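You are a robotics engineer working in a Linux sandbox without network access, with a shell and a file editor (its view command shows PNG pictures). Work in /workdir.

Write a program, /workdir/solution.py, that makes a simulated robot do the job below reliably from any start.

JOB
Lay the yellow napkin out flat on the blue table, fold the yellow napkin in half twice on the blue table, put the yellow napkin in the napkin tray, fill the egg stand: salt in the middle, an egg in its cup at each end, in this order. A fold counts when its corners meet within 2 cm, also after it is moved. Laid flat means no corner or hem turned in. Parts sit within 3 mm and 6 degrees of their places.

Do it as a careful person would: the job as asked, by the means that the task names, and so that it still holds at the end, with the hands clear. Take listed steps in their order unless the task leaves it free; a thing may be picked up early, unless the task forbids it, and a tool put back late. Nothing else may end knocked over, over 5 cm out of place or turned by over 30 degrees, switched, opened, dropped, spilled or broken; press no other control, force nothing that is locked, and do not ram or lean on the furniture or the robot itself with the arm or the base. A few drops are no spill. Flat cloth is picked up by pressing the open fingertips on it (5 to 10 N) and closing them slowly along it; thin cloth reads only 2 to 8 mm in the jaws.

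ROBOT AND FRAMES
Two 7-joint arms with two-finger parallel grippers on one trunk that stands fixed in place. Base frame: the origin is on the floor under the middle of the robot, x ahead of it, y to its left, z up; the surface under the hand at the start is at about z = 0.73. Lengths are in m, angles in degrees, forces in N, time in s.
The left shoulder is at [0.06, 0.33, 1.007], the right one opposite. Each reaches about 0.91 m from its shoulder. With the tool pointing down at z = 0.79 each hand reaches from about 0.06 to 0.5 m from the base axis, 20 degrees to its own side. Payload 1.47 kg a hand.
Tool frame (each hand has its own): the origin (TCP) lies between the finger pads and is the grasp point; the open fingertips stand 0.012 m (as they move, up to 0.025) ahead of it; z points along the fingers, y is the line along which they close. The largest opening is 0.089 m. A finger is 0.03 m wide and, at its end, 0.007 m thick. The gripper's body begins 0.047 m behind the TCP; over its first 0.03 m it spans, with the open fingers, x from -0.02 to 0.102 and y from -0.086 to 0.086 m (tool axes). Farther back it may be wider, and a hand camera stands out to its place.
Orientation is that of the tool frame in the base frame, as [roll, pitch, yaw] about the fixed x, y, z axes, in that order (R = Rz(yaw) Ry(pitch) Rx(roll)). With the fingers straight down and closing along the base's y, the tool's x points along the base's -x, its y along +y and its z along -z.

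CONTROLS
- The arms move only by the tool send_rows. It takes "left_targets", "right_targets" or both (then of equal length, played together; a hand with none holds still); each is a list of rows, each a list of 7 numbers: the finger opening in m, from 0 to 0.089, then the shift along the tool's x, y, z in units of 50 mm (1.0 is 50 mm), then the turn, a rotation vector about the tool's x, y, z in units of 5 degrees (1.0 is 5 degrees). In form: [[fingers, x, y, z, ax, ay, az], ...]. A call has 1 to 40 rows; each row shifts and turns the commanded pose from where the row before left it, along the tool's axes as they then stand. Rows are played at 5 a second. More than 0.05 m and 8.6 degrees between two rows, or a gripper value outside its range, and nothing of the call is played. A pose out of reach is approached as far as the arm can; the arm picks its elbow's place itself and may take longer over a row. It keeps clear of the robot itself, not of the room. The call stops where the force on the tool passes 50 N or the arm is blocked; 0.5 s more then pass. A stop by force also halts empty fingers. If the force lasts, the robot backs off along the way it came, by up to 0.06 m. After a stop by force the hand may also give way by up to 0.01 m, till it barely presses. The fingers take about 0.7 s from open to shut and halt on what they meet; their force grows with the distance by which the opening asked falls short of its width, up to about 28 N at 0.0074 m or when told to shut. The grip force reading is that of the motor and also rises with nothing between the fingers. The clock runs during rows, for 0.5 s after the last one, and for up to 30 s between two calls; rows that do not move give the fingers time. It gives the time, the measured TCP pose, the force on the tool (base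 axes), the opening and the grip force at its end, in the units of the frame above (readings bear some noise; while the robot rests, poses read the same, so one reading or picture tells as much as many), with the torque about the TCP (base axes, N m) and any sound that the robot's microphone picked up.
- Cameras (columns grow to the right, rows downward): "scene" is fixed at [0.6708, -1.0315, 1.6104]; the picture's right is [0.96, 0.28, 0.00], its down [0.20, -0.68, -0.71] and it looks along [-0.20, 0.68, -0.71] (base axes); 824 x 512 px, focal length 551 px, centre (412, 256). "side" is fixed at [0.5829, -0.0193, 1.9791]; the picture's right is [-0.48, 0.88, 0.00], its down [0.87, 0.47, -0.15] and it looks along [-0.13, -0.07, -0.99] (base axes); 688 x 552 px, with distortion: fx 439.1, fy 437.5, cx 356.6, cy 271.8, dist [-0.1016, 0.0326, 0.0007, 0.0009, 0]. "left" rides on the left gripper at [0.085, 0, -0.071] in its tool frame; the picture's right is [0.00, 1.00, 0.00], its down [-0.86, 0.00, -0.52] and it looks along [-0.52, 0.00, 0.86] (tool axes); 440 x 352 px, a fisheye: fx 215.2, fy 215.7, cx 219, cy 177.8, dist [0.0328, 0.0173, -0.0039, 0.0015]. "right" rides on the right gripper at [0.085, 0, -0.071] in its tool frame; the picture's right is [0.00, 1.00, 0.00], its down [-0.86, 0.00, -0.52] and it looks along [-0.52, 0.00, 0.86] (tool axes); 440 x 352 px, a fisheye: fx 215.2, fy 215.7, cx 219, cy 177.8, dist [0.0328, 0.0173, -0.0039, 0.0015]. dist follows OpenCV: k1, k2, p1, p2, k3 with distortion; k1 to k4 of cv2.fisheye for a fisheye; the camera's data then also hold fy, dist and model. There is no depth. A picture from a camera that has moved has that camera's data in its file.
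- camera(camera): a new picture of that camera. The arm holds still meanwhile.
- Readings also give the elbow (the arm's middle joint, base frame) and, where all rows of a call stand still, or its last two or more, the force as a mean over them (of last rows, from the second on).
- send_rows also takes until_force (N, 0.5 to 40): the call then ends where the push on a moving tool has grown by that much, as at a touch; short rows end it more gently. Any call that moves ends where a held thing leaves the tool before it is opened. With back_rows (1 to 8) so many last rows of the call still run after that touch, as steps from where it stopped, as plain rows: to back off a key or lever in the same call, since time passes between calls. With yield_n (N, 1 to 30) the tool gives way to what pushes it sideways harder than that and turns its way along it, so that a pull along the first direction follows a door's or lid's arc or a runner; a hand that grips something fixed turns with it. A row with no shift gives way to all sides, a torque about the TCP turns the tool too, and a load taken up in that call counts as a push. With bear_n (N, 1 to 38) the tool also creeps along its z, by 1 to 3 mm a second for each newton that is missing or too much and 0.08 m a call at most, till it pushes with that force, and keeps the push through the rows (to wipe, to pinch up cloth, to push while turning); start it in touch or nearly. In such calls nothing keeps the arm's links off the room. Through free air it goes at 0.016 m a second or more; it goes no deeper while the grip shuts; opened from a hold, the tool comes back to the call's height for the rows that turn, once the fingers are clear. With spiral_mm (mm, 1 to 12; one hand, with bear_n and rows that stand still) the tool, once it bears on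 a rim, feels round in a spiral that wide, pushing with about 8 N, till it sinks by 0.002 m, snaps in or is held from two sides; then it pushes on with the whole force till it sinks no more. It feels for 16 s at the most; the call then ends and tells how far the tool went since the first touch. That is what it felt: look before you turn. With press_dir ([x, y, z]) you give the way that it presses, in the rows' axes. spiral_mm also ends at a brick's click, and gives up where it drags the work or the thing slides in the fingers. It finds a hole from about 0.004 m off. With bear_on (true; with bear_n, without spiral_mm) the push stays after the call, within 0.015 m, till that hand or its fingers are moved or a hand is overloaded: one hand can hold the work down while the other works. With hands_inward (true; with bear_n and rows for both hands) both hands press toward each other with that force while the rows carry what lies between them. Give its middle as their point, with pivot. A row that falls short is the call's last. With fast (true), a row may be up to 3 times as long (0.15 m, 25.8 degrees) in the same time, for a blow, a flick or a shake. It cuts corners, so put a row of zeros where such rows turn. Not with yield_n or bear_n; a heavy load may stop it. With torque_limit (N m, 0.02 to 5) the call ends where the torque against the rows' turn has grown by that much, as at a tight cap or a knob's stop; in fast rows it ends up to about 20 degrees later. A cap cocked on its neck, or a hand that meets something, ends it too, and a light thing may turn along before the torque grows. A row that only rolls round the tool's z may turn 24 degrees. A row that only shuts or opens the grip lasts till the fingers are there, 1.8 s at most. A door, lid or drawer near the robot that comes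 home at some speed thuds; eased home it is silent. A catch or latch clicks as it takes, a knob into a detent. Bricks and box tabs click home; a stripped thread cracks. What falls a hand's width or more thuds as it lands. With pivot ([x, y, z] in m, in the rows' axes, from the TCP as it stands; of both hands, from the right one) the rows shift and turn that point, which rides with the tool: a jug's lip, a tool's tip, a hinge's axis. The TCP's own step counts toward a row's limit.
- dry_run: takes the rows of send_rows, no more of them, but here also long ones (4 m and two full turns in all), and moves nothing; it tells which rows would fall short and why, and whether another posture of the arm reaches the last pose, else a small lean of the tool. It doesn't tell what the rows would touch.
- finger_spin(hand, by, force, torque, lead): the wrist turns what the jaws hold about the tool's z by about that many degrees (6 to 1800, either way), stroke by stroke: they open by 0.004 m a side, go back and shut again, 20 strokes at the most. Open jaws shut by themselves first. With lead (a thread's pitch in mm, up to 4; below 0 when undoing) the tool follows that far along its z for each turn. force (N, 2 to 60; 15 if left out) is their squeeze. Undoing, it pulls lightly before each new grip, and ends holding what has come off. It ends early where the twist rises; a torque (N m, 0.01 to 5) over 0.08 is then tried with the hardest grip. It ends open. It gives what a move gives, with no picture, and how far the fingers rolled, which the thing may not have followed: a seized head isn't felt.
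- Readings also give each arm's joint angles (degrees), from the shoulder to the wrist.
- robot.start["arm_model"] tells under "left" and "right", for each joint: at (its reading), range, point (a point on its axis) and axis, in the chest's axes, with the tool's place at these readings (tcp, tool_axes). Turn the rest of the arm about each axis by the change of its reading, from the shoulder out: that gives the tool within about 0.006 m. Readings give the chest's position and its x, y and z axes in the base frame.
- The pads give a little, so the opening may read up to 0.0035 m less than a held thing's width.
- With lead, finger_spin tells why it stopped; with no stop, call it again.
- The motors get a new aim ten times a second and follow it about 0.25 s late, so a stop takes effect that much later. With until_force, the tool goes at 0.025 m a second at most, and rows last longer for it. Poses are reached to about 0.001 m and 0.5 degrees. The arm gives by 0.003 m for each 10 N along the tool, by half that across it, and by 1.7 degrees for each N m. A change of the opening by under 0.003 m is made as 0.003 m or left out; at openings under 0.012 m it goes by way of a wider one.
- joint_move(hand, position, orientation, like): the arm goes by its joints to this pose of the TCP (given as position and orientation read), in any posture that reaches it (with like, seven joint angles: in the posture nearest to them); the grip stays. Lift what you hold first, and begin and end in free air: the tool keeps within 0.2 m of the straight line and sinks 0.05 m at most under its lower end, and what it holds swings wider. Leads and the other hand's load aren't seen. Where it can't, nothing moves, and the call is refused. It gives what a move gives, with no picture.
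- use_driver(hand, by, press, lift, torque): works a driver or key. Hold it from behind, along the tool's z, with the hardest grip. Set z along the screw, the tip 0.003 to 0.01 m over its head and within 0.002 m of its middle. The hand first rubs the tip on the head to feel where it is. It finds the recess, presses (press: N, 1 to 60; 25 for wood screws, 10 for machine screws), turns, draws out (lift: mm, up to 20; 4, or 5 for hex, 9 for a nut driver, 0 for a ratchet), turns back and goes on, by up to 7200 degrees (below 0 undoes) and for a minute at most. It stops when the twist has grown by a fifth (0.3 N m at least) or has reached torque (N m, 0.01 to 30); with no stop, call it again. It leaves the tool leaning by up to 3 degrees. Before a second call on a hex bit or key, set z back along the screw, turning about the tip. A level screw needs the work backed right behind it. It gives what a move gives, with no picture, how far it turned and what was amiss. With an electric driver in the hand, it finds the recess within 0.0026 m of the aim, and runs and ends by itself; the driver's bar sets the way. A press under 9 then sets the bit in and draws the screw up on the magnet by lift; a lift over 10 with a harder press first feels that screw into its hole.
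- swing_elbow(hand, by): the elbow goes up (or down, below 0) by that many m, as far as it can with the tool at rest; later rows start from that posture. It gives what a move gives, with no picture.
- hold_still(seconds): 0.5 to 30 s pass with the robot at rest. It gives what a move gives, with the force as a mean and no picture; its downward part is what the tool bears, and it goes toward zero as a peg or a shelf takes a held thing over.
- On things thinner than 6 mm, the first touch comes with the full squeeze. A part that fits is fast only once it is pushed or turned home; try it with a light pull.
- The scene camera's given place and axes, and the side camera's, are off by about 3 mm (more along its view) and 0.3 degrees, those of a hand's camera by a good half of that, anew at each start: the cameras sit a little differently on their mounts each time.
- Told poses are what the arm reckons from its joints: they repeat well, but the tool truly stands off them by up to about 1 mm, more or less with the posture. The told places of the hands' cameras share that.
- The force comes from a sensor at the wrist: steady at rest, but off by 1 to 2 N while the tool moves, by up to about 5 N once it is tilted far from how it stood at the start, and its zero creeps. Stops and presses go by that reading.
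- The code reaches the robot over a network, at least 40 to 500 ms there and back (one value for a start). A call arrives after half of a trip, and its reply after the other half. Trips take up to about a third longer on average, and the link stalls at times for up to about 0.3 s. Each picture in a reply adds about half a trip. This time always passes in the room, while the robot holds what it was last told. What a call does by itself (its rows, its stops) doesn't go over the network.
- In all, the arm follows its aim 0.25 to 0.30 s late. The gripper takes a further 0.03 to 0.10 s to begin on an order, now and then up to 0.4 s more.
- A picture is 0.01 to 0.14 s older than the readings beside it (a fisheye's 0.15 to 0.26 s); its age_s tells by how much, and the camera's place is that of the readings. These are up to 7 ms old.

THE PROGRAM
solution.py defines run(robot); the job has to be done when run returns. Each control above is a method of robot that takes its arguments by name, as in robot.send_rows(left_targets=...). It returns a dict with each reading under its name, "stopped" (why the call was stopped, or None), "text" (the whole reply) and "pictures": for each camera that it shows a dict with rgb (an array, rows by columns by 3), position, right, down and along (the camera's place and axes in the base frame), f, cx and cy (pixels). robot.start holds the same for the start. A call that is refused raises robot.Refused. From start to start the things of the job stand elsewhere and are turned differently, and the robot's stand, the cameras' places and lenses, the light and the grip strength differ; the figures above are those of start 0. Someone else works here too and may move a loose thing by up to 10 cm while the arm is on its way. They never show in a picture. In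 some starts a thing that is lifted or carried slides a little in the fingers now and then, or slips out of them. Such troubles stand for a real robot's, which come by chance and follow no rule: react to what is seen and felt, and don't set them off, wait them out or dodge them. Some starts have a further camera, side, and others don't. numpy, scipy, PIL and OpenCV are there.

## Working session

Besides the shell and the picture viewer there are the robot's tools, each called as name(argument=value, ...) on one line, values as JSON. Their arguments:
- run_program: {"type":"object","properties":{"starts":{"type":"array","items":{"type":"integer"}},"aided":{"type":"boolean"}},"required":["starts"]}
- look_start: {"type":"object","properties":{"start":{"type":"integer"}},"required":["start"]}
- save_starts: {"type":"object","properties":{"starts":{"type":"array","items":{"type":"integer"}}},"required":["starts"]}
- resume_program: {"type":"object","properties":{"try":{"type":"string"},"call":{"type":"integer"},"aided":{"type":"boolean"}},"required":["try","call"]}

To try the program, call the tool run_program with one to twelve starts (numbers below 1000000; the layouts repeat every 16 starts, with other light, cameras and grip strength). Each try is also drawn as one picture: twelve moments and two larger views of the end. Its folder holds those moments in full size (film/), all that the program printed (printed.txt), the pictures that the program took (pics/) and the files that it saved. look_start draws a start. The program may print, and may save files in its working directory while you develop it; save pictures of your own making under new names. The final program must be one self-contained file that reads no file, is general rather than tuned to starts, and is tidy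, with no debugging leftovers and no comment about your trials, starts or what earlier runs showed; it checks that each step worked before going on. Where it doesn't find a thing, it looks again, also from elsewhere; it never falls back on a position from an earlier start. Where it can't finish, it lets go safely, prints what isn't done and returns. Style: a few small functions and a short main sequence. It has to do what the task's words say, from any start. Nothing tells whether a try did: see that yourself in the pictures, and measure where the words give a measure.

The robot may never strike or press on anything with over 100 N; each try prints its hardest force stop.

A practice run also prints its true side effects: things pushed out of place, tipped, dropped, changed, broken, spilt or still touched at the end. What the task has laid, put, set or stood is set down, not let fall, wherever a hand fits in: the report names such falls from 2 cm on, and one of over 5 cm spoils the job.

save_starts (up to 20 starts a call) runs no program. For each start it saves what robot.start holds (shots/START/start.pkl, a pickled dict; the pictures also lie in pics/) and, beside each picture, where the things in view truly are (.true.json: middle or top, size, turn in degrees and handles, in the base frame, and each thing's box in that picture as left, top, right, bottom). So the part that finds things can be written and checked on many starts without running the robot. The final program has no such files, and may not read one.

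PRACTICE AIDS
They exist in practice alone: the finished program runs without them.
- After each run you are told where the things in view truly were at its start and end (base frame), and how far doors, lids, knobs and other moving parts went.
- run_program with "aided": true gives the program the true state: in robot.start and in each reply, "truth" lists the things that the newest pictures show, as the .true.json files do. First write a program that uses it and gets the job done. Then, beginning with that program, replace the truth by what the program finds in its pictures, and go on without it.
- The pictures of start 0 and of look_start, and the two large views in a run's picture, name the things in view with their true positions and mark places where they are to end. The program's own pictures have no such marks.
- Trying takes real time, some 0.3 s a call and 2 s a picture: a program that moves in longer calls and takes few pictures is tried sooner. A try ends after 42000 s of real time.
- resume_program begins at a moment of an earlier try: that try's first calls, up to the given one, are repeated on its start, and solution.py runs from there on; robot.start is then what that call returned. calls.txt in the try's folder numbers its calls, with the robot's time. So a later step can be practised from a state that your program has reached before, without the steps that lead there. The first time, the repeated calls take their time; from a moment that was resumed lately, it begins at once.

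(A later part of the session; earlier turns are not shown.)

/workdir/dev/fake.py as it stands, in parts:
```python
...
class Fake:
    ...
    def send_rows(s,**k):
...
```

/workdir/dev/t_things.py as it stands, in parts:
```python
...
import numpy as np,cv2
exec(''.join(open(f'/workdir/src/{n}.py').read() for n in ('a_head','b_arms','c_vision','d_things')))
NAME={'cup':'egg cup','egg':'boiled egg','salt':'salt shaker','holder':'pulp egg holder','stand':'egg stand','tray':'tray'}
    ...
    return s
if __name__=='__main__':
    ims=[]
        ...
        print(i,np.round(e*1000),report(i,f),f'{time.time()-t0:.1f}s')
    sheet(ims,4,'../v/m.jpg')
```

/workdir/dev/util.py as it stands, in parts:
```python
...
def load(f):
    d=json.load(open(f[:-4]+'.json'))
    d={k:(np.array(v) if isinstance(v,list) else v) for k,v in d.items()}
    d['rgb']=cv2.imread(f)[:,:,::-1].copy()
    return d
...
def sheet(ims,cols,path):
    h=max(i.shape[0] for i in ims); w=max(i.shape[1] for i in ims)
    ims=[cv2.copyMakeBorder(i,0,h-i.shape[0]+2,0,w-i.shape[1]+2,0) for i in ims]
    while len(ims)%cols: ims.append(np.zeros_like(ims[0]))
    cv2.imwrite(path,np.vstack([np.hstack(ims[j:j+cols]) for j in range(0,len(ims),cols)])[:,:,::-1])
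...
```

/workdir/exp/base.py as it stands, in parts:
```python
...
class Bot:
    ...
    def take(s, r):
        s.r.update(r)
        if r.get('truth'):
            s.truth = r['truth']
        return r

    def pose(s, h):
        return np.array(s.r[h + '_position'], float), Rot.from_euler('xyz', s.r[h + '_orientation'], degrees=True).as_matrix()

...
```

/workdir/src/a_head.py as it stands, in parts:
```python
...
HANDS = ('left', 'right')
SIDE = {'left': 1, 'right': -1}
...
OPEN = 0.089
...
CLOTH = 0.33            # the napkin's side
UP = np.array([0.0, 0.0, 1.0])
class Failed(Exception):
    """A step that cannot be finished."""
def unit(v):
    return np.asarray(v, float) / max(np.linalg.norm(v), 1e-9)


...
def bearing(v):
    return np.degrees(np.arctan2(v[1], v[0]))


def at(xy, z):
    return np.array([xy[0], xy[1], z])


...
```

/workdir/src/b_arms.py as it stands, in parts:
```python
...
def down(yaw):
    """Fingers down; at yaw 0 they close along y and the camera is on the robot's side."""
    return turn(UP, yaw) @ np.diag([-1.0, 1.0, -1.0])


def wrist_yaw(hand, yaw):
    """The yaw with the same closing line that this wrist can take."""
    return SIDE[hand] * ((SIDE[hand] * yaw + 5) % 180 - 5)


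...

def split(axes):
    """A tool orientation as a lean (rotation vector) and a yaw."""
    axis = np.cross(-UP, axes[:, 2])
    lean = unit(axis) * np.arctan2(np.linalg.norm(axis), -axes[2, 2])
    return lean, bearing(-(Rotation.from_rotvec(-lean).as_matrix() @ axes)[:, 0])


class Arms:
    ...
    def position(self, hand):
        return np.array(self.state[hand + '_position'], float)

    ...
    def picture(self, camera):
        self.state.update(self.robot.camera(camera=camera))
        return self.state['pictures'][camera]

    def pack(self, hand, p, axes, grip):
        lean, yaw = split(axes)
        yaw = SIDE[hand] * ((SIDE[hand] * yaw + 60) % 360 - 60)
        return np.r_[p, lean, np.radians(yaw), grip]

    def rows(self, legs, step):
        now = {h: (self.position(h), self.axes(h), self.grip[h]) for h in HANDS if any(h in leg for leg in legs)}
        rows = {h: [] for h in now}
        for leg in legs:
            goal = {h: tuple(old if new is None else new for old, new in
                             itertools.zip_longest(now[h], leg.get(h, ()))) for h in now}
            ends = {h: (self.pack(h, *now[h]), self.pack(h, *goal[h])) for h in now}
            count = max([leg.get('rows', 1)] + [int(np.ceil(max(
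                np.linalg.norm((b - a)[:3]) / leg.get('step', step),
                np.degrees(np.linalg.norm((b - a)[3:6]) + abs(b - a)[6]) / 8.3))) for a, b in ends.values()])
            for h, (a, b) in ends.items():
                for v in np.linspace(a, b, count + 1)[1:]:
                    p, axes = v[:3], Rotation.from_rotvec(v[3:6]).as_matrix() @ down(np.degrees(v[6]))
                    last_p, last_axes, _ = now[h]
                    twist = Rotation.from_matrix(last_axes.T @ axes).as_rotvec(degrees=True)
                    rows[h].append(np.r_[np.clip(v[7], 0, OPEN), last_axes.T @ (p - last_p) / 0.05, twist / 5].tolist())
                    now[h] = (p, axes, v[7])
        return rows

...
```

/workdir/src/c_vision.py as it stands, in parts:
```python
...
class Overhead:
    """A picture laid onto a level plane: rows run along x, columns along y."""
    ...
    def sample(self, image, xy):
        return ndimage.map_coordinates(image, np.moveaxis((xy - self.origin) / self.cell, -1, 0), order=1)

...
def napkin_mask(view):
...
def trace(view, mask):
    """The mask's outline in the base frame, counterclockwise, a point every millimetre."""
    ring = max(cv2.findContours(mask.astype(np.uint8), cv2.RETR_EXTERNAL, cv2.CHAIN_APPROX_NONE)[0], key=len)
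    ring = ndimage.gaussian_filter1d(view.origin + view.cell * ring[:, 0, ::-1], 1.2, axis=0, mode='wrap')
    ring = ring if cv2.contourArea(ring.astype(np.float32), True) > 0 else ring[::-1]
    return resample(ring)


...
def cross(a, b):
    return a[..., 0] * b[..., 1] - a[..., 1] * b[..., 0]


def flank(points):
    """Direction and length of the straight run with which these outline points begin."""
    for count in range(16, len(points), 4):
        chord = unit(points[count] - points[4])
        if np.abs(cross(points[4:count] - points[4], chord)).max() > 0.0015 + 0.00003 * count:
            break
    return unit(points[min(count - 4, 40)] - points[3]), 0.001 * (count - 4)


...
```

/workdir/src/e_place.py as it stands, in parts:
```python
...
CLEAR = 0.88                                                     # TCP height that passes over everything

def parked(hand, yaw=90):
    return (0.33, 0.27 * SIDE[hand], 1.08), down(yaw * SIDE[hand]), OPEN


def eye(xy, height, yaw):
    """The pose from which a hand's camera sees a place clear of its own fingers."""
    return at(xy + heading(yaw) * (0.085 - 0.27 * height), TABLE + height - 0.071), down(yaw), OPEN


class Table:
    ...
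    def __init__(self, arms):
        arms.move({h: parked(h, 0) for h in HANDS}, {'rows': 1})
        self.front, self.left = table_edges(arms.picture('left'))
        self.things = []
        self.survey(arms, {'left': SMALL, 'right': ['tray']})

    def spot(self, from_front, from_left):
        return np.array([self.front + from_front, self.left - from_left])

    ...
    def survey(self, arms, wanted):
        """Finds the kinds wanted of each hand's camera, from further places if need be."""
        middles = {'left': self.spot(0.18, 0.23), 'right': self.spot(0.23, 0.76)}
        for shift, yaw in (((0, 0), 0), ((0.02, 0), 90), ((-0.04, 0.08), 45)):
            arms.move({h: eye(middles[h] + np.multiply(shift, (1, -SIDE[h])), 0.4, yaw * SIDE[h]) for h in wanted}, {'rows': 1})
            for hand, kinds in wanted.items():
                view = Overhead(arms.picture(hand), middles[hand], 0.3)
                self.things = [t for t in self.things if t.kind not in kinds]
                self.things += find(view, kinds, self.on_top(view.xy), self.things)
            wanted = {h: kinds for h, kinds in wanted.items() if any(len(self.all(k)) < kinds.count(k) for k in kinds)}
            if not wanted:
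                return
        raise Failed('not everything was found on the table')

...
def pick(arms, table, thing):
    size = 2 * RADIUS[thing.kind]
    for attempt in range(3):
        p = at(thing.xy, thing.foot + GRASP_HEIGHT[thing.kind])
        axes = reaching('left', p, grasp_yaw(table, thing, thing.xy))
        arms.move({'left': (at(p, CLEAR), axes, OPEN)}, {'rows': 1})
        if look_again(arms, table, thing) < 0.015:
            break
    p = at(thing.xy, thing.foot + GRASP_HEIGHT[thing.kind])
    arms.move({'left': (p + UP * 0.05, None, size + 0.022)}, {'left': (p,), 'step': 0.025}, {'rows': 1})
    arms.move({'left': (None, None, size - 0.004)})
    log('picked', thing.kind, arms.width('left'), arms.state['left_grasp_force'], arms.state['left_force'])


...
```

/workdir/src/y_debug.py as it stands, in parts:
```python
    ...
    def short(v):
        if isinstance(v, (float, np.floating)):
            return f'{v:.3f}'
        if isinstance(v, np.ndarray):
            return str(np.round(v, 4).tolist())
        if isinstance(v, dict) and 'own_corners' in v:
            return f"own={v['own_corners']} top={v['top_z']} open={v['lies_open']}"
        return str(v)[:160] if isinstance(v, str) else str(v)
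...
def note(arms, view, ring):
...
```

```bash
cd /workdir && head -22 runs/006_start0/log.txt | cut -c1-400; echo; tail -n +21 runs/006_start0/log.txt | sed 's/.*n=[0-9]*: //' | sed 's/[0-9.]\+/N/g' | sort | uniq -c | sort -rn | cut -c1-420 | head -14
```

```text
11 rows
time: 3.1
left_position: [0.4238, 0.0754, 0.9795]
left_orientation: [179.9, -0.2, 80.2]
left_force: [-0.3, 0.0, 0.2]
left_torque: [0.02, -0.03, 0.01]
left_width: 0.0412
left_grasp_force: 0.0
left_joint angles: [14.7, -5.6, 19.8, 120.7, 1.8, 64.6, 113.8]
left_elbow: [0.076, 0.308, 1.3028]
right_position: [0.4256, -0.322, 0.9804]
right_orientation: [179.8, 0.2, -80.2]
right_force: [0.6, -0.5, 0.4]
right_torque: [0.06, 0.08, 0.0]
right_width: 0.042
right_grasp_force: 0.2
right_joint angles: [0.2, -20.5, 0.8, 135.1, 0.5, 65.5, 81.0]
right_elbow: [0.007, -0.329, 1.3]
left joints allow a turn about the tool's z of: [290.0, -60.0]
right joints allow a turn about the tool's z of: [100.0, -310.0]
chest position: [-0.0, -0.0, 1.007]
chest axes: [[1.0, 0.0, 0.0], [0.0, 1.0, 0.0], [0.0, 0.0, 1.0]]

    141 'every row is in reach'
      6 'left hand would fall short: row N (row N: the arm would meet the other arm; short by N m and N degrees; another posture of the arm reaches the last pose)'
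      3 'right hand would fall short: row N, N, N, N (row N: the arm is stretched; short by N m and N degrees; no clear posture reaches the last pose from here; it does with the tool turned by [N, -N, -N] degrees about the base axes)'
      3 'right hand would fall short: row N, N (row N: the arm is stretched; short by N m and N degrees; no clear posture reaches the last pose from here; it does with the tool turned by [N, -N, -N] degrees about the base axes)'
      2 'right hand would fall short: row N, N, N (row N: the arm is stretched; short by N m and N degrees; no clear posture reaches the last pose from here; it does with the tool turned by [N, -N, -N] degrees about the base axes)'
      2 'right hand would fall short: row N, N, N (row N: the arm is stretched; short by N m and N degrees; another posture of the arm reaches the last pose)'
      2 'right hand would fall short: row N (row N: the arm would meet the other arm; short by N m and N degrees; another posture of the arm reaches the last pose)'
      2 'left hand would fall short: row N, N, N, N, N (row N: the arm is stretched; short by N m and N degrees; no clear posture reaches the last pose from here; it does with the tool turned by [N, -N, N] degrees about the base axes)'
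      2 'left hand would fall short: row N, N (row N: the arm is stretched; short by N m and N degrees; no clear posture reaches the last pose from here; it does with the tool turned by [-N, -N, N] degrees about the base axes)'
      2 'left hand would fall short: row N, N (row N: the arm is stretched; short by N m and N degrees; no clear posture reaches the last pose from here)'
      2 'left hand would fall short: row N (row N: the arm would meet the other arm; short by N m and N degrees; another posture of the arm reaches the last pose)\nright hand would fall short: row N (row N: the arm would meet the other arm; short by N m and N degrees; another posture of the arm reaches the last pose)'
      1 {'stopped': None, 'every row is in reach': '', 'pictures': {}}
      1 chest position: [-N, -N, N]
      1 chest axes: [[N, N, N], [N, N, N], [N, N, N]]
```

```bash
cd /workdir && python3 - <<'E'
import re,collections
d=collections.OrderedDict()
for l in open('runs/006_start0/log.txt'):
    m=re.match(r'(\(.*?\)) slant (\S+) tilt (\d+) span (\S+) n=(\d+): (.*)',l)
    if not m: continue
    t=m[6]; r='ok' if 'every' in t else ''.join(x[0][0].upper()+{'the arm would meet the other arm':'meet','the arm is stretched':'far'}.get(x[1],x[1])+x[2] for x in re.findall(r'(left|right) hand would fall short: .*?: (.*?); short by (\S+) m',t))
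    d.setdefault((m[1],m[2],m[3]),[]).append(f'{m[4]}:{r}')
for k,v in d.items(): print(*k,' '.join(v))
E
```

```text
(0.4, -0.18) -80 0 0.32:ok 0.18:ok 0.14:ok 0.1:ok 0.07:Rmeet0.019
(0.4, -0.18) -80 15 0.32:Lfar0.005Rjoint 2, 4 at its end (1 is at the shoulder)0.03 0.18:ok 0.14:ok 0.1:ok 0.07:ok
(0.4, -0.18) -45 0 0.32:ok 0.18:ok 0.14:ok 0.1:ok 0.07:ok
(0.4, -0.18) -45 15 0.32:ok 0.18:ok 0.14:ok 0.1:ok 0.07:ok
(0.4, -0.18) 0 0 0.32:ok 0.18:ok 0.14:ok 0.1:ok 0.07:ok
(0.4, -0.18) 0 15 0.32:ok 0.18:ok 0.14:ok 0.1:ok 0.07:ok
(0.4, -0.18) 45 0 0.32:ok 0.18:ok 0.14:ok 0.1:ok 0.07:ok
(0.4, -0.18) 45 15 0.32:ok 0.18:ok 0.14:ok 0.1:ok 0.07:ok
(0.4, -0.18) 80 0 0.32:ok 0.18:ok 0.14:Lmeet0.013
(0.4, -0.18) 80 15 0.32:ok 0.18:ok 0.14:ok 0.1:ok 0.07:ok
(0.6, -0.18) -80 0 0.32:ok 0.18:ok 0.14:ok 0.1:Lmeet0.009
(0.6, -0.18) -80 15 0.32:Lfar0.008 0.18:Lfar0.013 0.14:Lfar0.013
(0.6, -0.18) -45 0 0.32:ok 0.18:ok 0.14:ok 0.1:ok 0.07:ok
(0.6, -0.18) -45 15 0.32:ok 0.18:ok 0.14:ok 0.1:ok 0.07:ok
(0.6, -0.18) 0 0 0.32:ok 0.18:ok 0.14:ok 0.1:ok 0.07:Rmeet0.008
(0.6, -0.18) 0 15 0.32:ok 0.18:ok 0.14:ok 0.1:ok 0.07:ok
(0.6, -0.18) 45 0 0.32:ok 0.18:ok 0.14:ok 0.1:ok 0.07:ok
(0.6, -0.18) 45 15 0.32:ok 0.18:ok 0.14:ok 0.1:ok 0.07:ok
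(0.6, -0.18) 80 0 0.32:ok 0.18:ok 0.14:Lmeet0.027
(0.6, -0.18) 80 15 0.32:Rfar0.006 0.18:Rfar0.005 0.14:Rfar0.005
(0.72, -0.1) -80 0 0.32:Lfar0.006 0.18:ok 0.14:ok 0.1:Lmeet0.036Rmeet0.01
(0.72, -0.1) -80 15 0.32:Lfar0.014 0.18:ok 0.14:Lfar0.008
(0.72, -0.1) -45 0 0.32:ok 0.18:ok 0.14:ok 0.1:ok 0.07:Rjoint 7 at its end (1 is at the shoulder)0.006
(0.72, -0.1) -45 15 0.32:ok 0.18:ok 0.14:ok 0.1:ok 0.07:ok
(0.72, -0.1) 0 0 0.32:ok 0.18:ok 0.14:ok 0.1:ok 0.07:ok
(0.72, -0.1) 0 15 0.32:ok 0.18:ok 0.14:ok 0.1:ok 0.07:ok
(0.72, -0.1) 45 0 0.32:ok 0.18:ok 0.14:ok 0.1:ok 0.07:ok
(0.72, -0.1) 45 15 0.32:Rfar0.012 0.18:Rfar0.006 0.14:Rfar0.006
(0.72, -0.1) 80 0 0.32:ok 0.18:Lmeet0.012 0.14:Lmeet0.039
(0.72, -0.1) 80 15 0.32:Rfar0.005 0.18:Rfar0.014 0.14:Rfar0.014
(0.6, 0.0) -80 0 0.32:ok 0.18:ok 0.14:ok 0.1:ok 0.07:Lmeet0.027Rmeet0.03
(0.6, 0.0) -80 15 0.32:Lfar0.007 0.18:Lfar0.004 0.14:Lfar0.004
(0.6, 0.0) -45 0 0.32:ok 0.18:ok 0.14:ok 0.1:ok 0.07:ok
(0.6, 0.0) -45 15 0.32:Lfar0.008 0.18:ok 0.14:ok 0.1:ok 0.07:ok
(0.6, 0.0) 0 0 0.32:ok 0.18:ok 0.14:ok 0.1:ok 0.07:ok
(0.6, 0.0) 0 15 0.32:ok 0.18:ok 0.14:ok 0.1:ok 0.07:ok
(0.6, 0.0) 45 0 0.32:ok 0.18:ok 0.14:ok 0.1:ok 0.07:ok
(0.6, 0.0) 45 15 0.32:Rfar0.006 0.18:ok 0.14:ok 0.1:ok 0.07:ok
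(0.6, 0.0) 80 0 0.32:ok 0.18:ok 0.14:Lmeet0.008
(0.6, 0.0) 80 15 0.32:Rfar0.006 0.18:Rfar0.003 0.14:Rfar0.003
```

```bash
cd /workdir
python3 - <<'E'
s=open('src/b_arms.py').read()
s=s.replace("< 0.635","< 0.622")
i=s.index("    def rows(self")
s=s[:i]+'''    def rows(self, legs, step, swing):
        now = {h: (self.position(h), self.axes(h), self.grip[h]) for h in HANDS if any(h in leg for leg in legs)}
        rows = {h: [] for h in now}
        for leg in legs:
            goal = {h: tuple(old if new is None else new for old, new in
                             itertools.zip_longest(now[h], leg.get(h, ()))) for h in now}
            ends = {h: (pack(h, *now[h]), pack(h, *goal[h])) for h in now}
            count = max([leg.get('rows', 1)] + [int(np.ceil(max(
                np.linalg.norm((b - a)[:3]) / leg.get('step', step),
                np.degrees(np.hypot(np.linalg.norm((b - a)[3:6]) * 1.3, (b - a)[6] * 1.05)) / swing))) for a, b in ends.values()])
            for h, (a, b) in ends.items():
                for v in np.linspace(a, b, count + 1)[1:]:
                    p, axes = v[:3], Rotation.from_rotvec(v[3:6]).as_matrix() @ down(np.degrees(v[6]))
                    last_p, last_axes, _ = now[h]
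                    twist = Rotation.from_matrix(last_axes.T @ axes).as_rotvec(degrees=True)
                    rows[h].append(np.r_[np.clip(v[7], 0, OPEN), last_axes.T @ (p - last_p) / 0.05, twist / 5].tolist())
                    now[h] = (p, axes, v[7])
        return rows, {h: pose[0] for h, pose in now.items()}

    def move(self, *legs, step=0.048, **options):
        """Each leg maps hands to (position, axes, opening); None keeps a value. Returns what cut the move short."""
        rows, goals = self.rows(legs, step, 22 if options.get('fast') else 8)
        for i in range(0, len(next(iter(rows.values()))), 40):
            part = {h: r[i:i + 40] for h, r in rows.items()}
            self.state.update(self.robot.send_rows(**{h + '_targets': r for h, r in part.items()}, **options))
            if self.state['stopped']:
                log('STOP', self.state['stopped'])
                return self.state['stopped']
            self.grip.update({h: r[-1][0] for h, r in part.items()})
        if any(np.linalg.norm(self.position(h) - goal) > 0.015 for h, goal in goals.items()):
            log('SHORT', {h: np.round(self.position(h) - goal, 3).tolist() for h, goal in goals.items()}, repr([l for l in self.state['text'].split('\\n') if 'short' in l]))
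            return 'out of reach'

    def travel(self, leg):
        """A quick move through free air that ends at rest."""
        return self.move(leg, {'rows': 2}, step=0.09, fast=True)

    def can(self, *legs):
        rows, _ = self.rows(legs, 0.09, 22)
        text = self.robot.dry_run(**{h + '_targets': r[:40] for h, r in rows.items()})['text']
        if 'fall short' in text:
            log('CANNOT', text)
        return 'fall short' not in text
'''
i=s.index("    def pack(self"); j=s.index("    def rows(self")
s=s[:i]+s[j:]
s=s.replace('''def split(axes):
    """A tool orientation as a lean (rotation vector) and a yaw."""
    axis = np.cross(-UP, axes[:, 2])
    lean = unit(axis) * np.arctan2(np.linalg.norm(axis), -axes[2, 2])
    return lean, bearing(-(Rotation.from_rotvec(-lean).as_matrix() @ axes)[:, 0])
''','''def pack(hand, p, axes, opening):
    """A pose as numbers to interpolate: position, lean (a rotation vector), the wrist's yaw, opening."""
    axis = np.cross(-UP, axes[:, 2])
    lean = unit(axis) * np.arctan2(np.linalg.norm(axis), -axes[2, 2])
    yaw = bearing(-(Rotation.from_rotvec(-lean).as_matrix() @ axes)[:, 0])
    return np.r_[p, lean, np.radians(SIDE[hand] * ((SIDE[hand] * yaw + 20) % 360 - 20)), opening]
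''')
s=s.replace('''def wrist_yaw(hand, yaw):
    """The yaw with the same closing line that this wrist can take."""
    return SIDE[hand] * ((SIDE[hand] * yaw + 5) % 180 - 5)
''','''def wrist_yaw(hand, yaw):
    """The yaw with the same closing line that this wrist takes with ease."""
    return SIDE[hand] * ((SIDE[hand] * yaw - 125) % 180 + 125)
''')
open('src/b_arms.py','w').write(s)

s=open('src/c_vision.py').read()
i=s.index('def flank')
s=s[:i].rstrip()+'\n'
open('src/c_vision.py','w').write(s)

s=open('src/e_place.py').read()
s=s.replace("arms.move({h: parked(h, 0) for h in HANDS}, {'rows': 1})","arms.travel({h: ((0.33, 0.27 * SIDE[h], 1.08), down(0), OPEN) for h in HANDS})")
s=s.replace("""def parked(hand, yaw=90):
    return (0.33, 0.27 * SIDE[hand], 1.08), down(yaw * SIDE[hand]), OPEN


""","")
s=s.replace("arms.move({h: eye(middles[h] + np.multiply(shift, (1, -SIDE[h])), 0.4, yaw * SIDE[h]) for h in wanted}, {'rows': 1})","arms.travel({h: eye(middles[h] + np.multiply(shift, (1, -SIDE[h])), 0.4, yaw * SIDE[h]) for h in wanted})")
s=s.replace("arms.move({'left': (at(p, CLEAR), axes, OPEN)}, {'rows': 1})","arms.travel({'left': (at(p, CLEAR), axes, OPEN)})")
open('src/e_place.py','w').write(s)
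E
cat > src/f_napkin.py <<'E'


# ---------------------------------------------------------------- reading the napkin

STRIPE = 0.025
STRIPE_MARGINS = (0.017, 0.042)         # between the outer stripes and their hems


def normal(v):
    return np.array([-v[1], v[0]])


def straight_run(points):
    """For how many points an outline runs on without a kink."""
    for i in range(22, len(points) - 10):
        behind, ahead = unit(points[i] - points[max(4, i - 45)]), unit(points[i + 10] - points[i])
        if behind @ ahead < np.cos(np.radians(24)) or behind @ unit(points[22] - points[4]) < np.cos(np.radians(32)):
            bends = [unit(points[j] - points[j - 10]) @ unit(points[j + 10] - points[j]) for j in range(i, min(i + 10, len(points) - 10))]
            return i + int(np.argmin(bends))
    return len(points) - 10


class Outline:
    """The napkin as seen from above: its rim, counterclockwise, and those of its own corners that lie open."""

    def __init__(self, view, mask):
        self.view, self.rim = view, trace(view, mask)
        self.middle = view.xy[mask].mean(0)
        self.spread = cv2.contourArea(self.rim.astype(np.float32)) / CLOTH ** 2
        self.white = (view.yellow < 0.62 * np.percentile(view.yellow[mask], 70)).astype(np.float32)
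        back, ahead = np.roll(self.rim, 12, 0) - self.rim, np.roll(self.rim, -12, 0) - self.rim
        angle = np.degrees(np.arctan2(cross(ahead, back), (ahead * back).sum(1))) % 360
        self.tips = np.flatnonzero((angle == ndimage.minimum_filter1d(angle, 25, mode='wrap')) & (angle < 135))
        self.corners = [i for i in self.tips if self.corner_match(i) > 0.7]

    def walk(self, i, way):
        return self.rim[(i + way * np.arange(360)) % len(self.rim)]

    def corner_match(self, i):
        """A corner of the cloth is square, with a stripe at its margin along one of its hems."""
        flanks = [unit(points[38] - points[6]) for points in (self.walk(i, 1), self.walk(i, -1))]
        if abs(flanks[0] @ flanks[1]) > 0.36:
            return 0.0

        def whiteness(along, across, near, far):
            grid = np.mgrid[0.006:0.04:0.003, near:far:0.002].reshape(2, -1).T
            return self.view.sample(self.white, self.rim[i] + grid @ np.array([along, across])).mean()
        return max(min(1 - whiteness(a, b, 0.003, margin - 0.006), whiteness(a, b, margin + 0.004, margin + STRIPE - 0.005),
                       1 - whiteness(a, b, margin + STRIPE + 0.005, margin + STRIPE + 0.018))
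                   for a, b in itertools.permutations(flanks) for margin in STRIPE_MARGINS)

    def hems(self):
        """The runs of hem that start at open corners, each as counterclockwise points."""
        runs = [(self.walk(i, way), way) for i in self.corners for way in (1, -1)]
        return [points[:straight_run(points)][::way] for points, way in runs]

    def quadrangle(self):
        """The corners of the four lines that fit the rim best, counterclockwise."""
        rough = cv2.boxPoints(cv2.minAreaRect(self.rim.astype(np.float32)))
        rough = rough[::1 if cross(rough[1] - rough[0], rough[2] - rough[1]) > 0 else -1]
        lines = []
        for a, b in zip(rough, np.roll(rough, -1, 0)):
            share = (self.rim - a) @ (b - a) / ((b - a) @ (b - a))
            side = self.rim[(np.abs(share - 0.5) < 0.36) & (cross(unit(b - a), self.rim - self.middle) < 0)]
            lines.append(cv2.fitLine(side.astype(np.float32), cv2.DIST_L1, 0, 1e-4, 1e-3).reshape(2, 2))
        return np.array([p + u * cross(q - p, v) / cross(u, v) for (u, p), (v, q) in zip(np.roll(lines, 1, 0), lines)], float)

    def sides(self):
        corners = self.quadrangle()
        return np.linalg.norm(np.roll(corners, -1, 0) - corners, axis=1)

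    def is_flat(self):
        if len(self.corners) < 4 or self.spread < 0.9:
            return False
        blunt = max(np.linalg.norm(self.rim - corner, axis=1).min() for corner in self.quadrangle())
        return blunt < 0.009 and self.sides().min() > CLOTH - 0.016


def aside(hand, xy):
    return at((0.38, xy[1] + SIDE[hand] * 0.3), 1.06), down(270 * SIDE[hand]), OPEN


def view_napkin(arms, table, xy):
    """Looks from above, and again from elsewhere while the napkin is not wholly in view."""
    others = [table.spot(0.2, 0.5), table.spot(0.2, 0.25), table.spot(0.2, 0.75)]
    for attempt in range(5):
        xy = np.clip(xy, table.spot(0.1, 0.8), table.spot(0.26, 0.25))
        arms.travel({'right': eye(xy, 0.42, -270), 'left': aside('left', (0, min(xy[1], table.left - 0.4)))})
        view = Overhead(arms.picture('right'), xy, 0.32)
        mask = napkin_mask(view) & (view.xy[..., 0] > table.front - 0.03)
        if mask.sum() < 3000:
            xy = others[attempt % 3]
            continue
        outline = Outline(view, mask)
        note(arms, outline)
        if np.abs(outline.rim[:, 1] - xy[1]).max() < 0.22 or np.abs(outline.middle[1] - xy[1]) < 0.03:
            return outline
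        xy = outline.middle
    raise Failed('the napkin is not in view')
E
git rm -q --cached src/f_cloth.py 2>/dev/null; mv src/f_cloth.py exp/f_cloth_old.py
cat > dev/t_corner.py <<'E'
import sys,glob,re,ast
from util import load,sheet
import numpy as np,cv2
exec(''.join(open(f'/workdir/src/{n}.py').read() for n in ('a_head','b_arms','c_vision','d_things','f_napkin')))
def cases(pattern):
    for d in sorted(glob.glob(pattern)):
        views=[l for l in open(d+'/log.txt') if ' view ' in l]
        times={float(l.split()[1]):int(l.split()[0]) for l in open(d+'/calls.txt') if 'camera' in l}
        for l in views:
            m=re.search(r'own=(\[\[.*?\]\])',l); t=float(l.split()[0])
            n=times[min(times,key=lambda x:abs(x-t))]
            fs=glob.glob(f'{d}/pics/{n:03d}_right.png') or glob.glob(f'{d}/pics/{n+1:03d}_right.png')
            if m and fs: yield d,t,fs[0],np.array(ast.literal_eval(m[1]))
if __name__=='__main__':
    ims=[]
    for d,t,f,own in cases(sys.argv[1]):
        pic=load(f); c=own[:,:2].mean(0); v=Overhead(pic,c,.3); mask=napkin_mask(v)
        if mask.sum()<3000: continue
        o=Outline(v,mask); v2=Overhead(pic,o.middle,.24)
        im=np.ascontiguousarray(cv2.remap(pic['rgb'],v2.uv,None,cv2.INTER_CUBIC)[::-1,::-1])
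        px=lambda p: tuple(int(round(x)) for x in (np.array(im.shape[1::-1])-1-(np.asarray(p[:2])-v2.origin)[::-1]/v2.cell))
        for h in o.hems(): cv2.polylines(im,[np.array([px(p) for p in h])],False,(255,0,0),2)
        for i in o.tips:
            m=o.corner_match(i)
            if m>.2: cv2.putText(im,f'{m:.1f}',px(o.rim[i]),0,.8,(255,255,255),2)
        for p in own: cv2.drawMarker(im,px(p),(0,255,0),0,14,2)
        cv2.putText(im,f"{d.split('start')[1]} t{t:.0f} {o.spread:.2f}",(5,28),0,.9,(0,0,0),2)
        ims.append(cv2.resize(im,(260,260),interpolation=cv2.INTER_AREA))
    sheet(ims,7,'../v/m.jpg')
E
cd dev && python3 t_corner.py '../runs/005_*'
```

```text
(no output)
```

View /workdir/v/m.jpg

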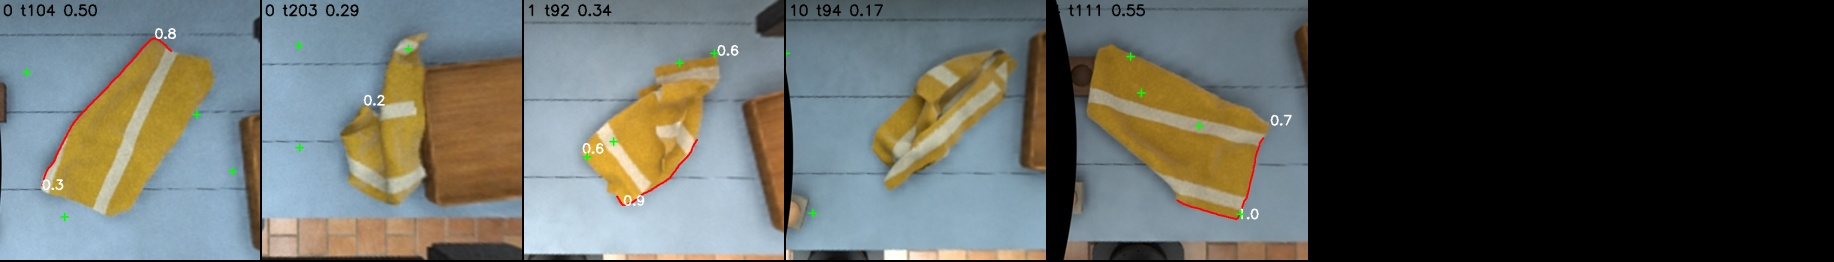

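```bash
cd /workdir/dev && python3 - <<'E'
s=open('t_corner.py').read()
i=s.index("        times=");j=s.index("if __name__")
s=s[:i]+'''        fs=[f for f in sorted(glob.glob(d+'/pics/*_right.png'))[2:] if load(f)['position'][2]>1.1]
        for l,f in zip(views,fs):
            m=re.search(r'own=(\\[\\[.*?\\]\\])',l)
            if m: yield d,float(l.split()[0]),f,np.array(ast.literal_eval(m[1]))
'''+s[j:]
open('t_corner.py','w').write(s)
E
python3 t_corner.py '../runs/005_*'
```

```text
(no output)
```

View /workdir/v/m.jpg

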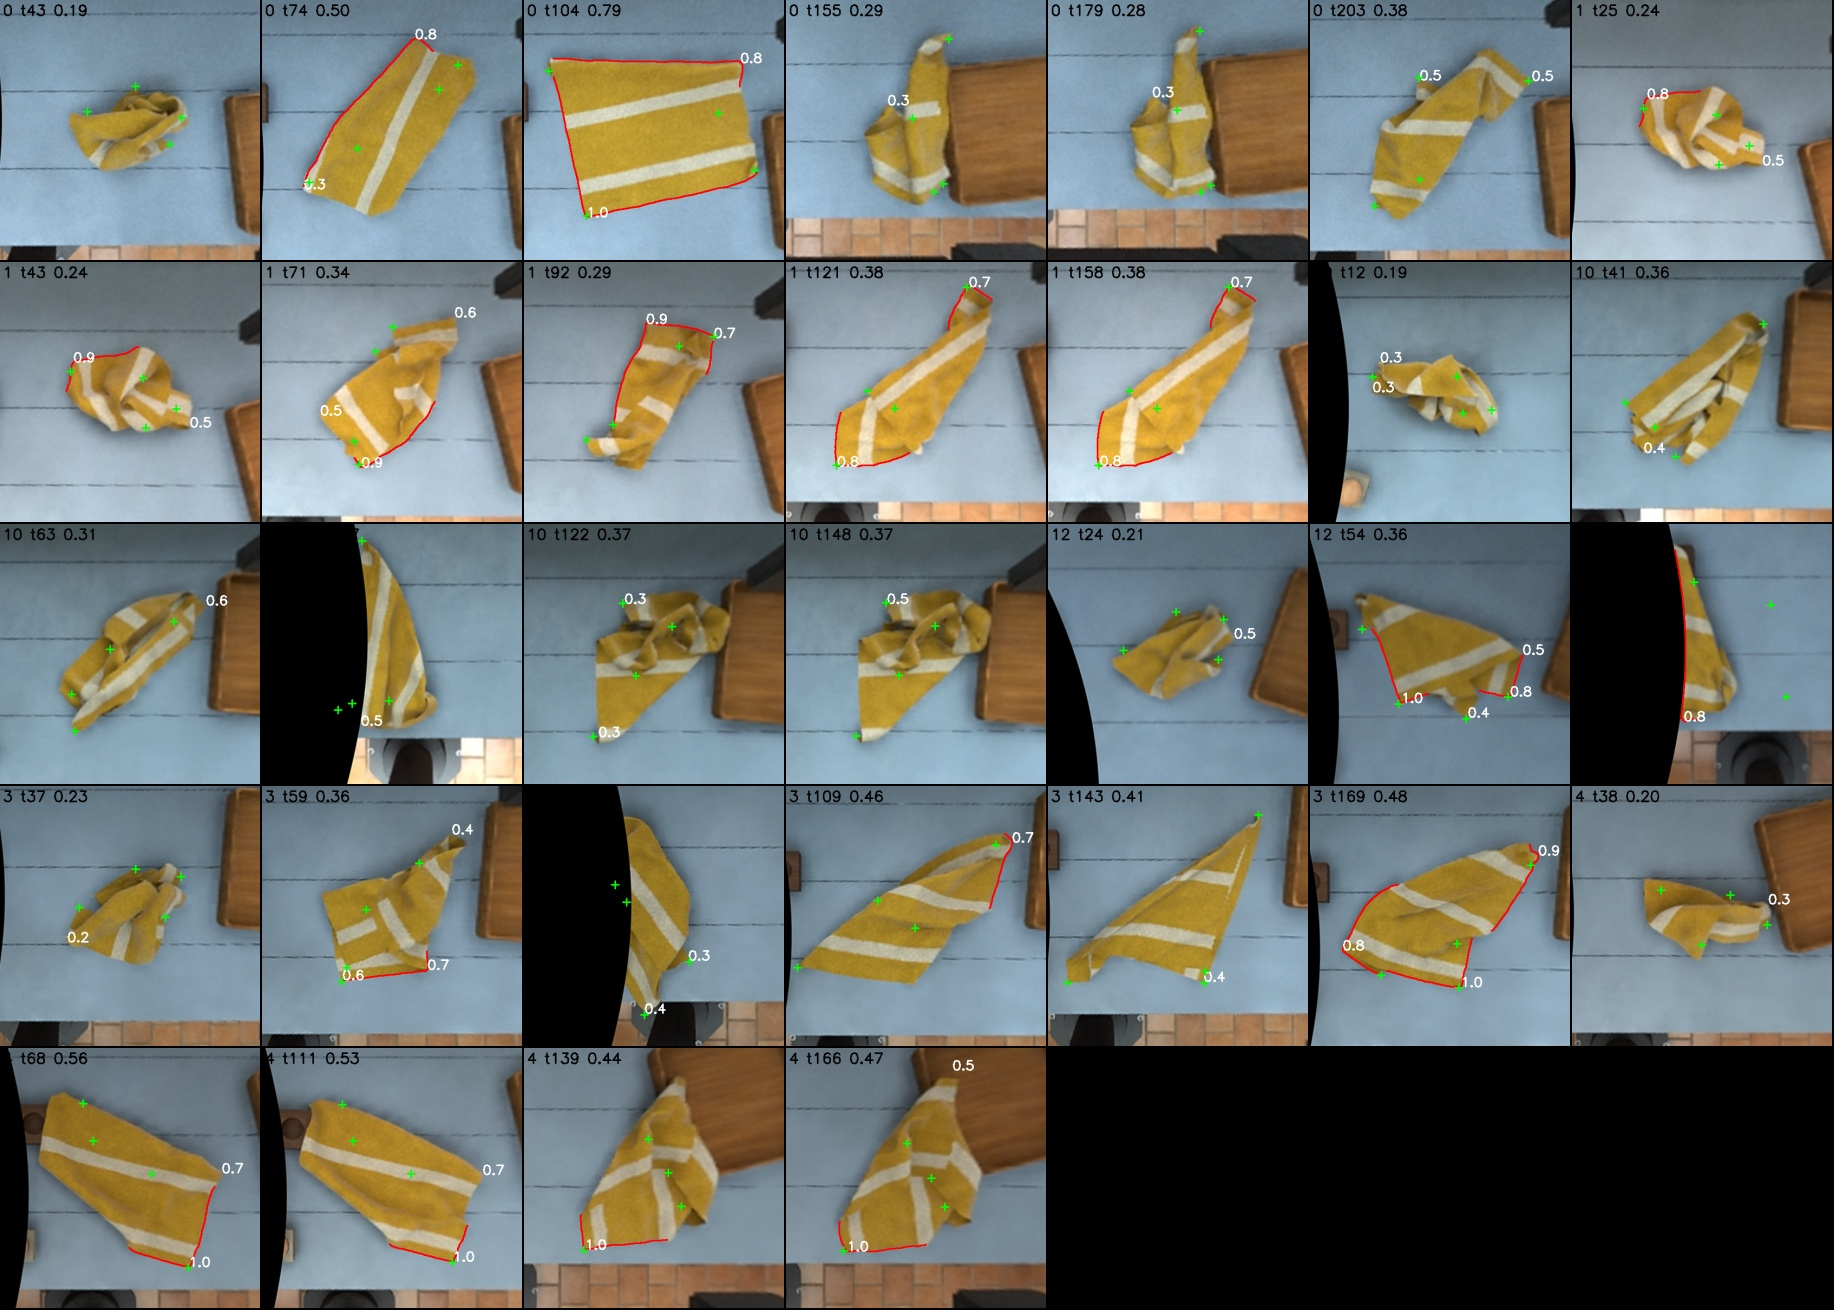

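```bash
cd /workdir/dev && cat > t_c2.py <<'E'
from t_corner import *
rows=[]
for d,t,f,own in cases(sys.argv[1]):
    pic=load(f); c=own[:,:2].mean(0); v=Overhead(pic,c,.3); mask=napkin_mask(v)
    if mask.sum()<3000: continue
    o=Outline(v,mask)
    for i in o.tips:
        W=[o.walk(i,1),o.walk(i,-1)]
        fl=[unit(p[40]-p[8]) for p in W]
        if abs(fl[0]@fl[1])>.4: continue
        apex=W[0][8]+fl[0]*cross(W[1][8]-W[0][8],fl[1])/cross(fl[0],fl[1])
        best=None
        for a,b in itertools.permutations(fl):
            n=normal(a)*np.sign(cross(a,b))
            for tilt in range(-24,25,3):
              for off in np.arange(.005,.06,.001):
                al=np.arange(.008,.055,.003)[:,None]
                def w(lo,hi):
                    ac=np.linspace(lo,hi,4)[None]+off+(al-.008)*np.tan(np.radians(tilt))
                    return v.sample(o.white,apex+al[...,None]*a+ac[...,None]*b).mean()
                s=(w(.001,.008)+w(.017,.024))/2-(w(-.007,-.001)+w(.026,.033))/2
                if best is None or s>best[0]: best=(s,off*1000,tilt)
        dist=np.linalg.norm(own[:,:2]-o.rim[i],axis=1).min()
        if best[0]>.5: rows.append((dist>.012,round(o.corner_match(i),2),f"{d.split('start')[1]} t{t:.0f} d={dist*1000:.0f} ang={np.degrees(np.arccos(fl[0]@fl[1])):.0f} blunt={np.linalg.norm(apex-o.rim[i])*1000:.0f} s={best[0]:.2f} off={best[1]:.0f} tilt={best[2]}"))
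for r in sorted(rows): print(*r)
E
python3 t_c2.py '../runs/005_*'
```

```text
False 0.0 0 t179 d=5 ang=109 blunt=0 s=0.73 off=13 tilt=6
False 0.37 3 t143 d=4 ang=92 blunt=3 s=0.62 off=59 tilt=3
False 0.44 3 t88 d=3 ang=72 blunt=7 s=0.71 off=13 tilt=9
False 0.53 0 t203 d=6 ang=84 blunt=3 s=0.62 off=22 tilt=-3
False 0.59 3 t59 d=5 ang=101 blunt=2 s=0.64 off=59 tilt=24
False 0.72 1 t92 d=2 ang=102 blunt=3 s=0.74 off=42 tilt=9
False 0.8 12 t54 d=4 ang=96 blunt=2 s=0.77 off=17 tilt=0
False 0.81 1 t158 d=2 ang=95 blunt=2 s=0.73 off=39 tilt=3
False 0.85 1 t121 d=1 ang=95 blunt=2 s=0.74 off=39 tilt=3
False 0.91 1 t71 d=6 ang=106 blunt=3 s=0.95 off=40 tilt=12
False 0.99 12 t54 d=5 ang=90 blunt=1 s=0.71 off=17 tilt=0
False 0.99 4 t111 d=2 ang=99 blunt=1 s=0.79 off=17 tilt=0
False 0.99 4 t139 d=3 ang=87 blunt=2 s=0.79 off=20 tilt=-3
False 0.99 4 t68 d=2 ang=96 blunt=2 s=0.82 off=17 tilt=0
False 1.0 0 t104 d=2 ang=90 blunt=2 s=0.76 off=42 tilt=0
False 1.0 3 t169 d=3 ang=95 blunt=2 s=0.84 off=16 tilt=3
False 1.0 4 t166 d=5 ang=106 blunt=3 s=0.85 off=17 tilt=3
True 0.0 10 t122 d=113 ang=112 blunt=3 s=0.53 off=50 tilt=15
True 0.35 10 t41 d=50 ang=104 blunt=3 s=0.64 off=30 tilt=21
True 0.44 3 t59 d=81 ang=94 blunt=4 s=0.72 off=53 tilt=9
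True 0.48 1 t25 d=43 ang=86 blunt=3 s=0.58 off=24 tilt=9
True 0.49 10 t94 d=43 ang=89 blunt=2 s=0.72 off=49 tilt=6
True 0.54 1 t71 d=80 ang=108 blunt=2 s=0.64 off=45 tilt=0
True 0.59 1 t71 d=116 ang=77 blunt=5 s=0.70 off=22 tilt=-12
True 0.66 4 t68 d=129 ang=94 blunt=4 s=0.61 off=24 tilt=24
True 0.67 4 t111 d=132 ang=92 blunt=4 s=0.68 off=24 tilt=21
True 0.71 3 t59 d=149 ang=95 blunt=2 s=0.51 off=22 tilt=21
True 0.79 0 t104 d=103 ang=78 blunt=6 s=0.63 off=32 tilt=9
True 0.79 3 t169 d=85 ang=98 blunt=2 s=0.85 off=21 tilt=9
True 0.81 1 t25 d=20 ang=106 blunt=3 s=0.74 off=11 tilt=9
True 0.82 12 t87 d=194 ang=67 blunt=7 s=0.81 off=43 tilt=-24
True 0.85 0 t74 d=93 ang=92 blunt=5 s=0.83 off=31 tilt=18
True 0.87 1 t43 d=19 ang=108 blunt=3 s=0.67 off=11 tilt=9
True 0.87 3 t169 d=23 ang=100 blunt=2 s=0.65 off=31 tilt=21
True 0.93 1 t92 d=74 ang=98 blunt=3 s=0.72 off=41 tilt=3
```

```bash
cd /workdir && python3 - <<'E'
s=open('src/f_napkin.py').read()
i=s.index("    def corner_match"); j=s.index("    def hems")
s=s[:i]+'''    def corner_match(self, i):
        """A corner of the cloth is square, with a stripe at its margin along one of its hems."""
        ahead, back = self.walk(i, 1), self.walk(i, -1)
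        flanks = unit(ahead[40] - ahead[8]), unit(back[40] - back[8])
        if abs(flanks[0] @ flanks[1]) > 0.32:
            return 0.0
        apex = meeting(ahead[8], flanks[0], back[8], flanks[1])
        inner = np.r_[np.linspace(0.002, 0.006, 3), STRIPE - np.linspace(0.002, 0.006, 3)]
        outer = np.r_[-np.linspace(0.002, 0.006, 3), STRIPE + np.linspace(0.002, 0.006, 3)]

        def whiteness(along, across, offsets):
            grid = np.stack(np.meshgrid(np.arange(0.008, 0.06, 0.003), offsets), -1)
            return self.view.sample(self.white, apex + grid @ np.array([along, across])).mean()
        return max(whiteness(a, b, margin + error + inner) - whiteness(a, b, margin + error + outer)
                   for a, b in itertools.permutations(flanks) for margin in STRIPE_MARGINS for error in (-0.002, 0, 0.002))

'''+s[j:]
s=s.replace('''def straight_run''','''def meeting(p, u, q, v):
    """Where the line through p along u meets the line through q along v."""
    return p + u * cross(q - p, v) / cross(u, v)


def straight_run''')
s=s.replace("[p + u * cross(q - p, v) / cross(u, v) for (u, p)","[meeting(p, u, q, v) for (u, p)")
s=s.replace("0.62 * np.percentile","0.66 * np.percentile")
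open('src/f_napkin.py','w').write(s)
E
cd dev; python3 t_c2.py '../runs/005_*' | cut -d' ' -f1-5 | awk '$2>0.35' | paste - - -
```

```text
False 0.51 0 t203 d=6	False 0.6 3 t59 d=5	False 0.6 3 t88 d=3
False 0.64 1 t92 d=2	False 0.64 12 t54 d=5	False 0.68 1 t71 d=6
False 0.69 1 t121 d=1	False 0.69 1 t158 d=2	False 0.72 12 t54 d=4
False 0.77 4 t139 d=3	False 0.78 0 t104 d=2	False 0.78 4 t111 d=2
False 0.81 4 t166 d=5	False 0.82 3 t169 d=3	False 0.82 4 t68 d=2
True 0.39 12 t24 d=39	True 0.41 3 t169 d=23	True 0.49 0 t74 d=93
True 0.52 0 t104 d=103	True 0.54 1 t71 d=116	True 0.56 1 t25 d=20
True 0.57 1 t43 d=19	True 0.63 1 t71 d=80	True 0.66 1 t92 d=74
```

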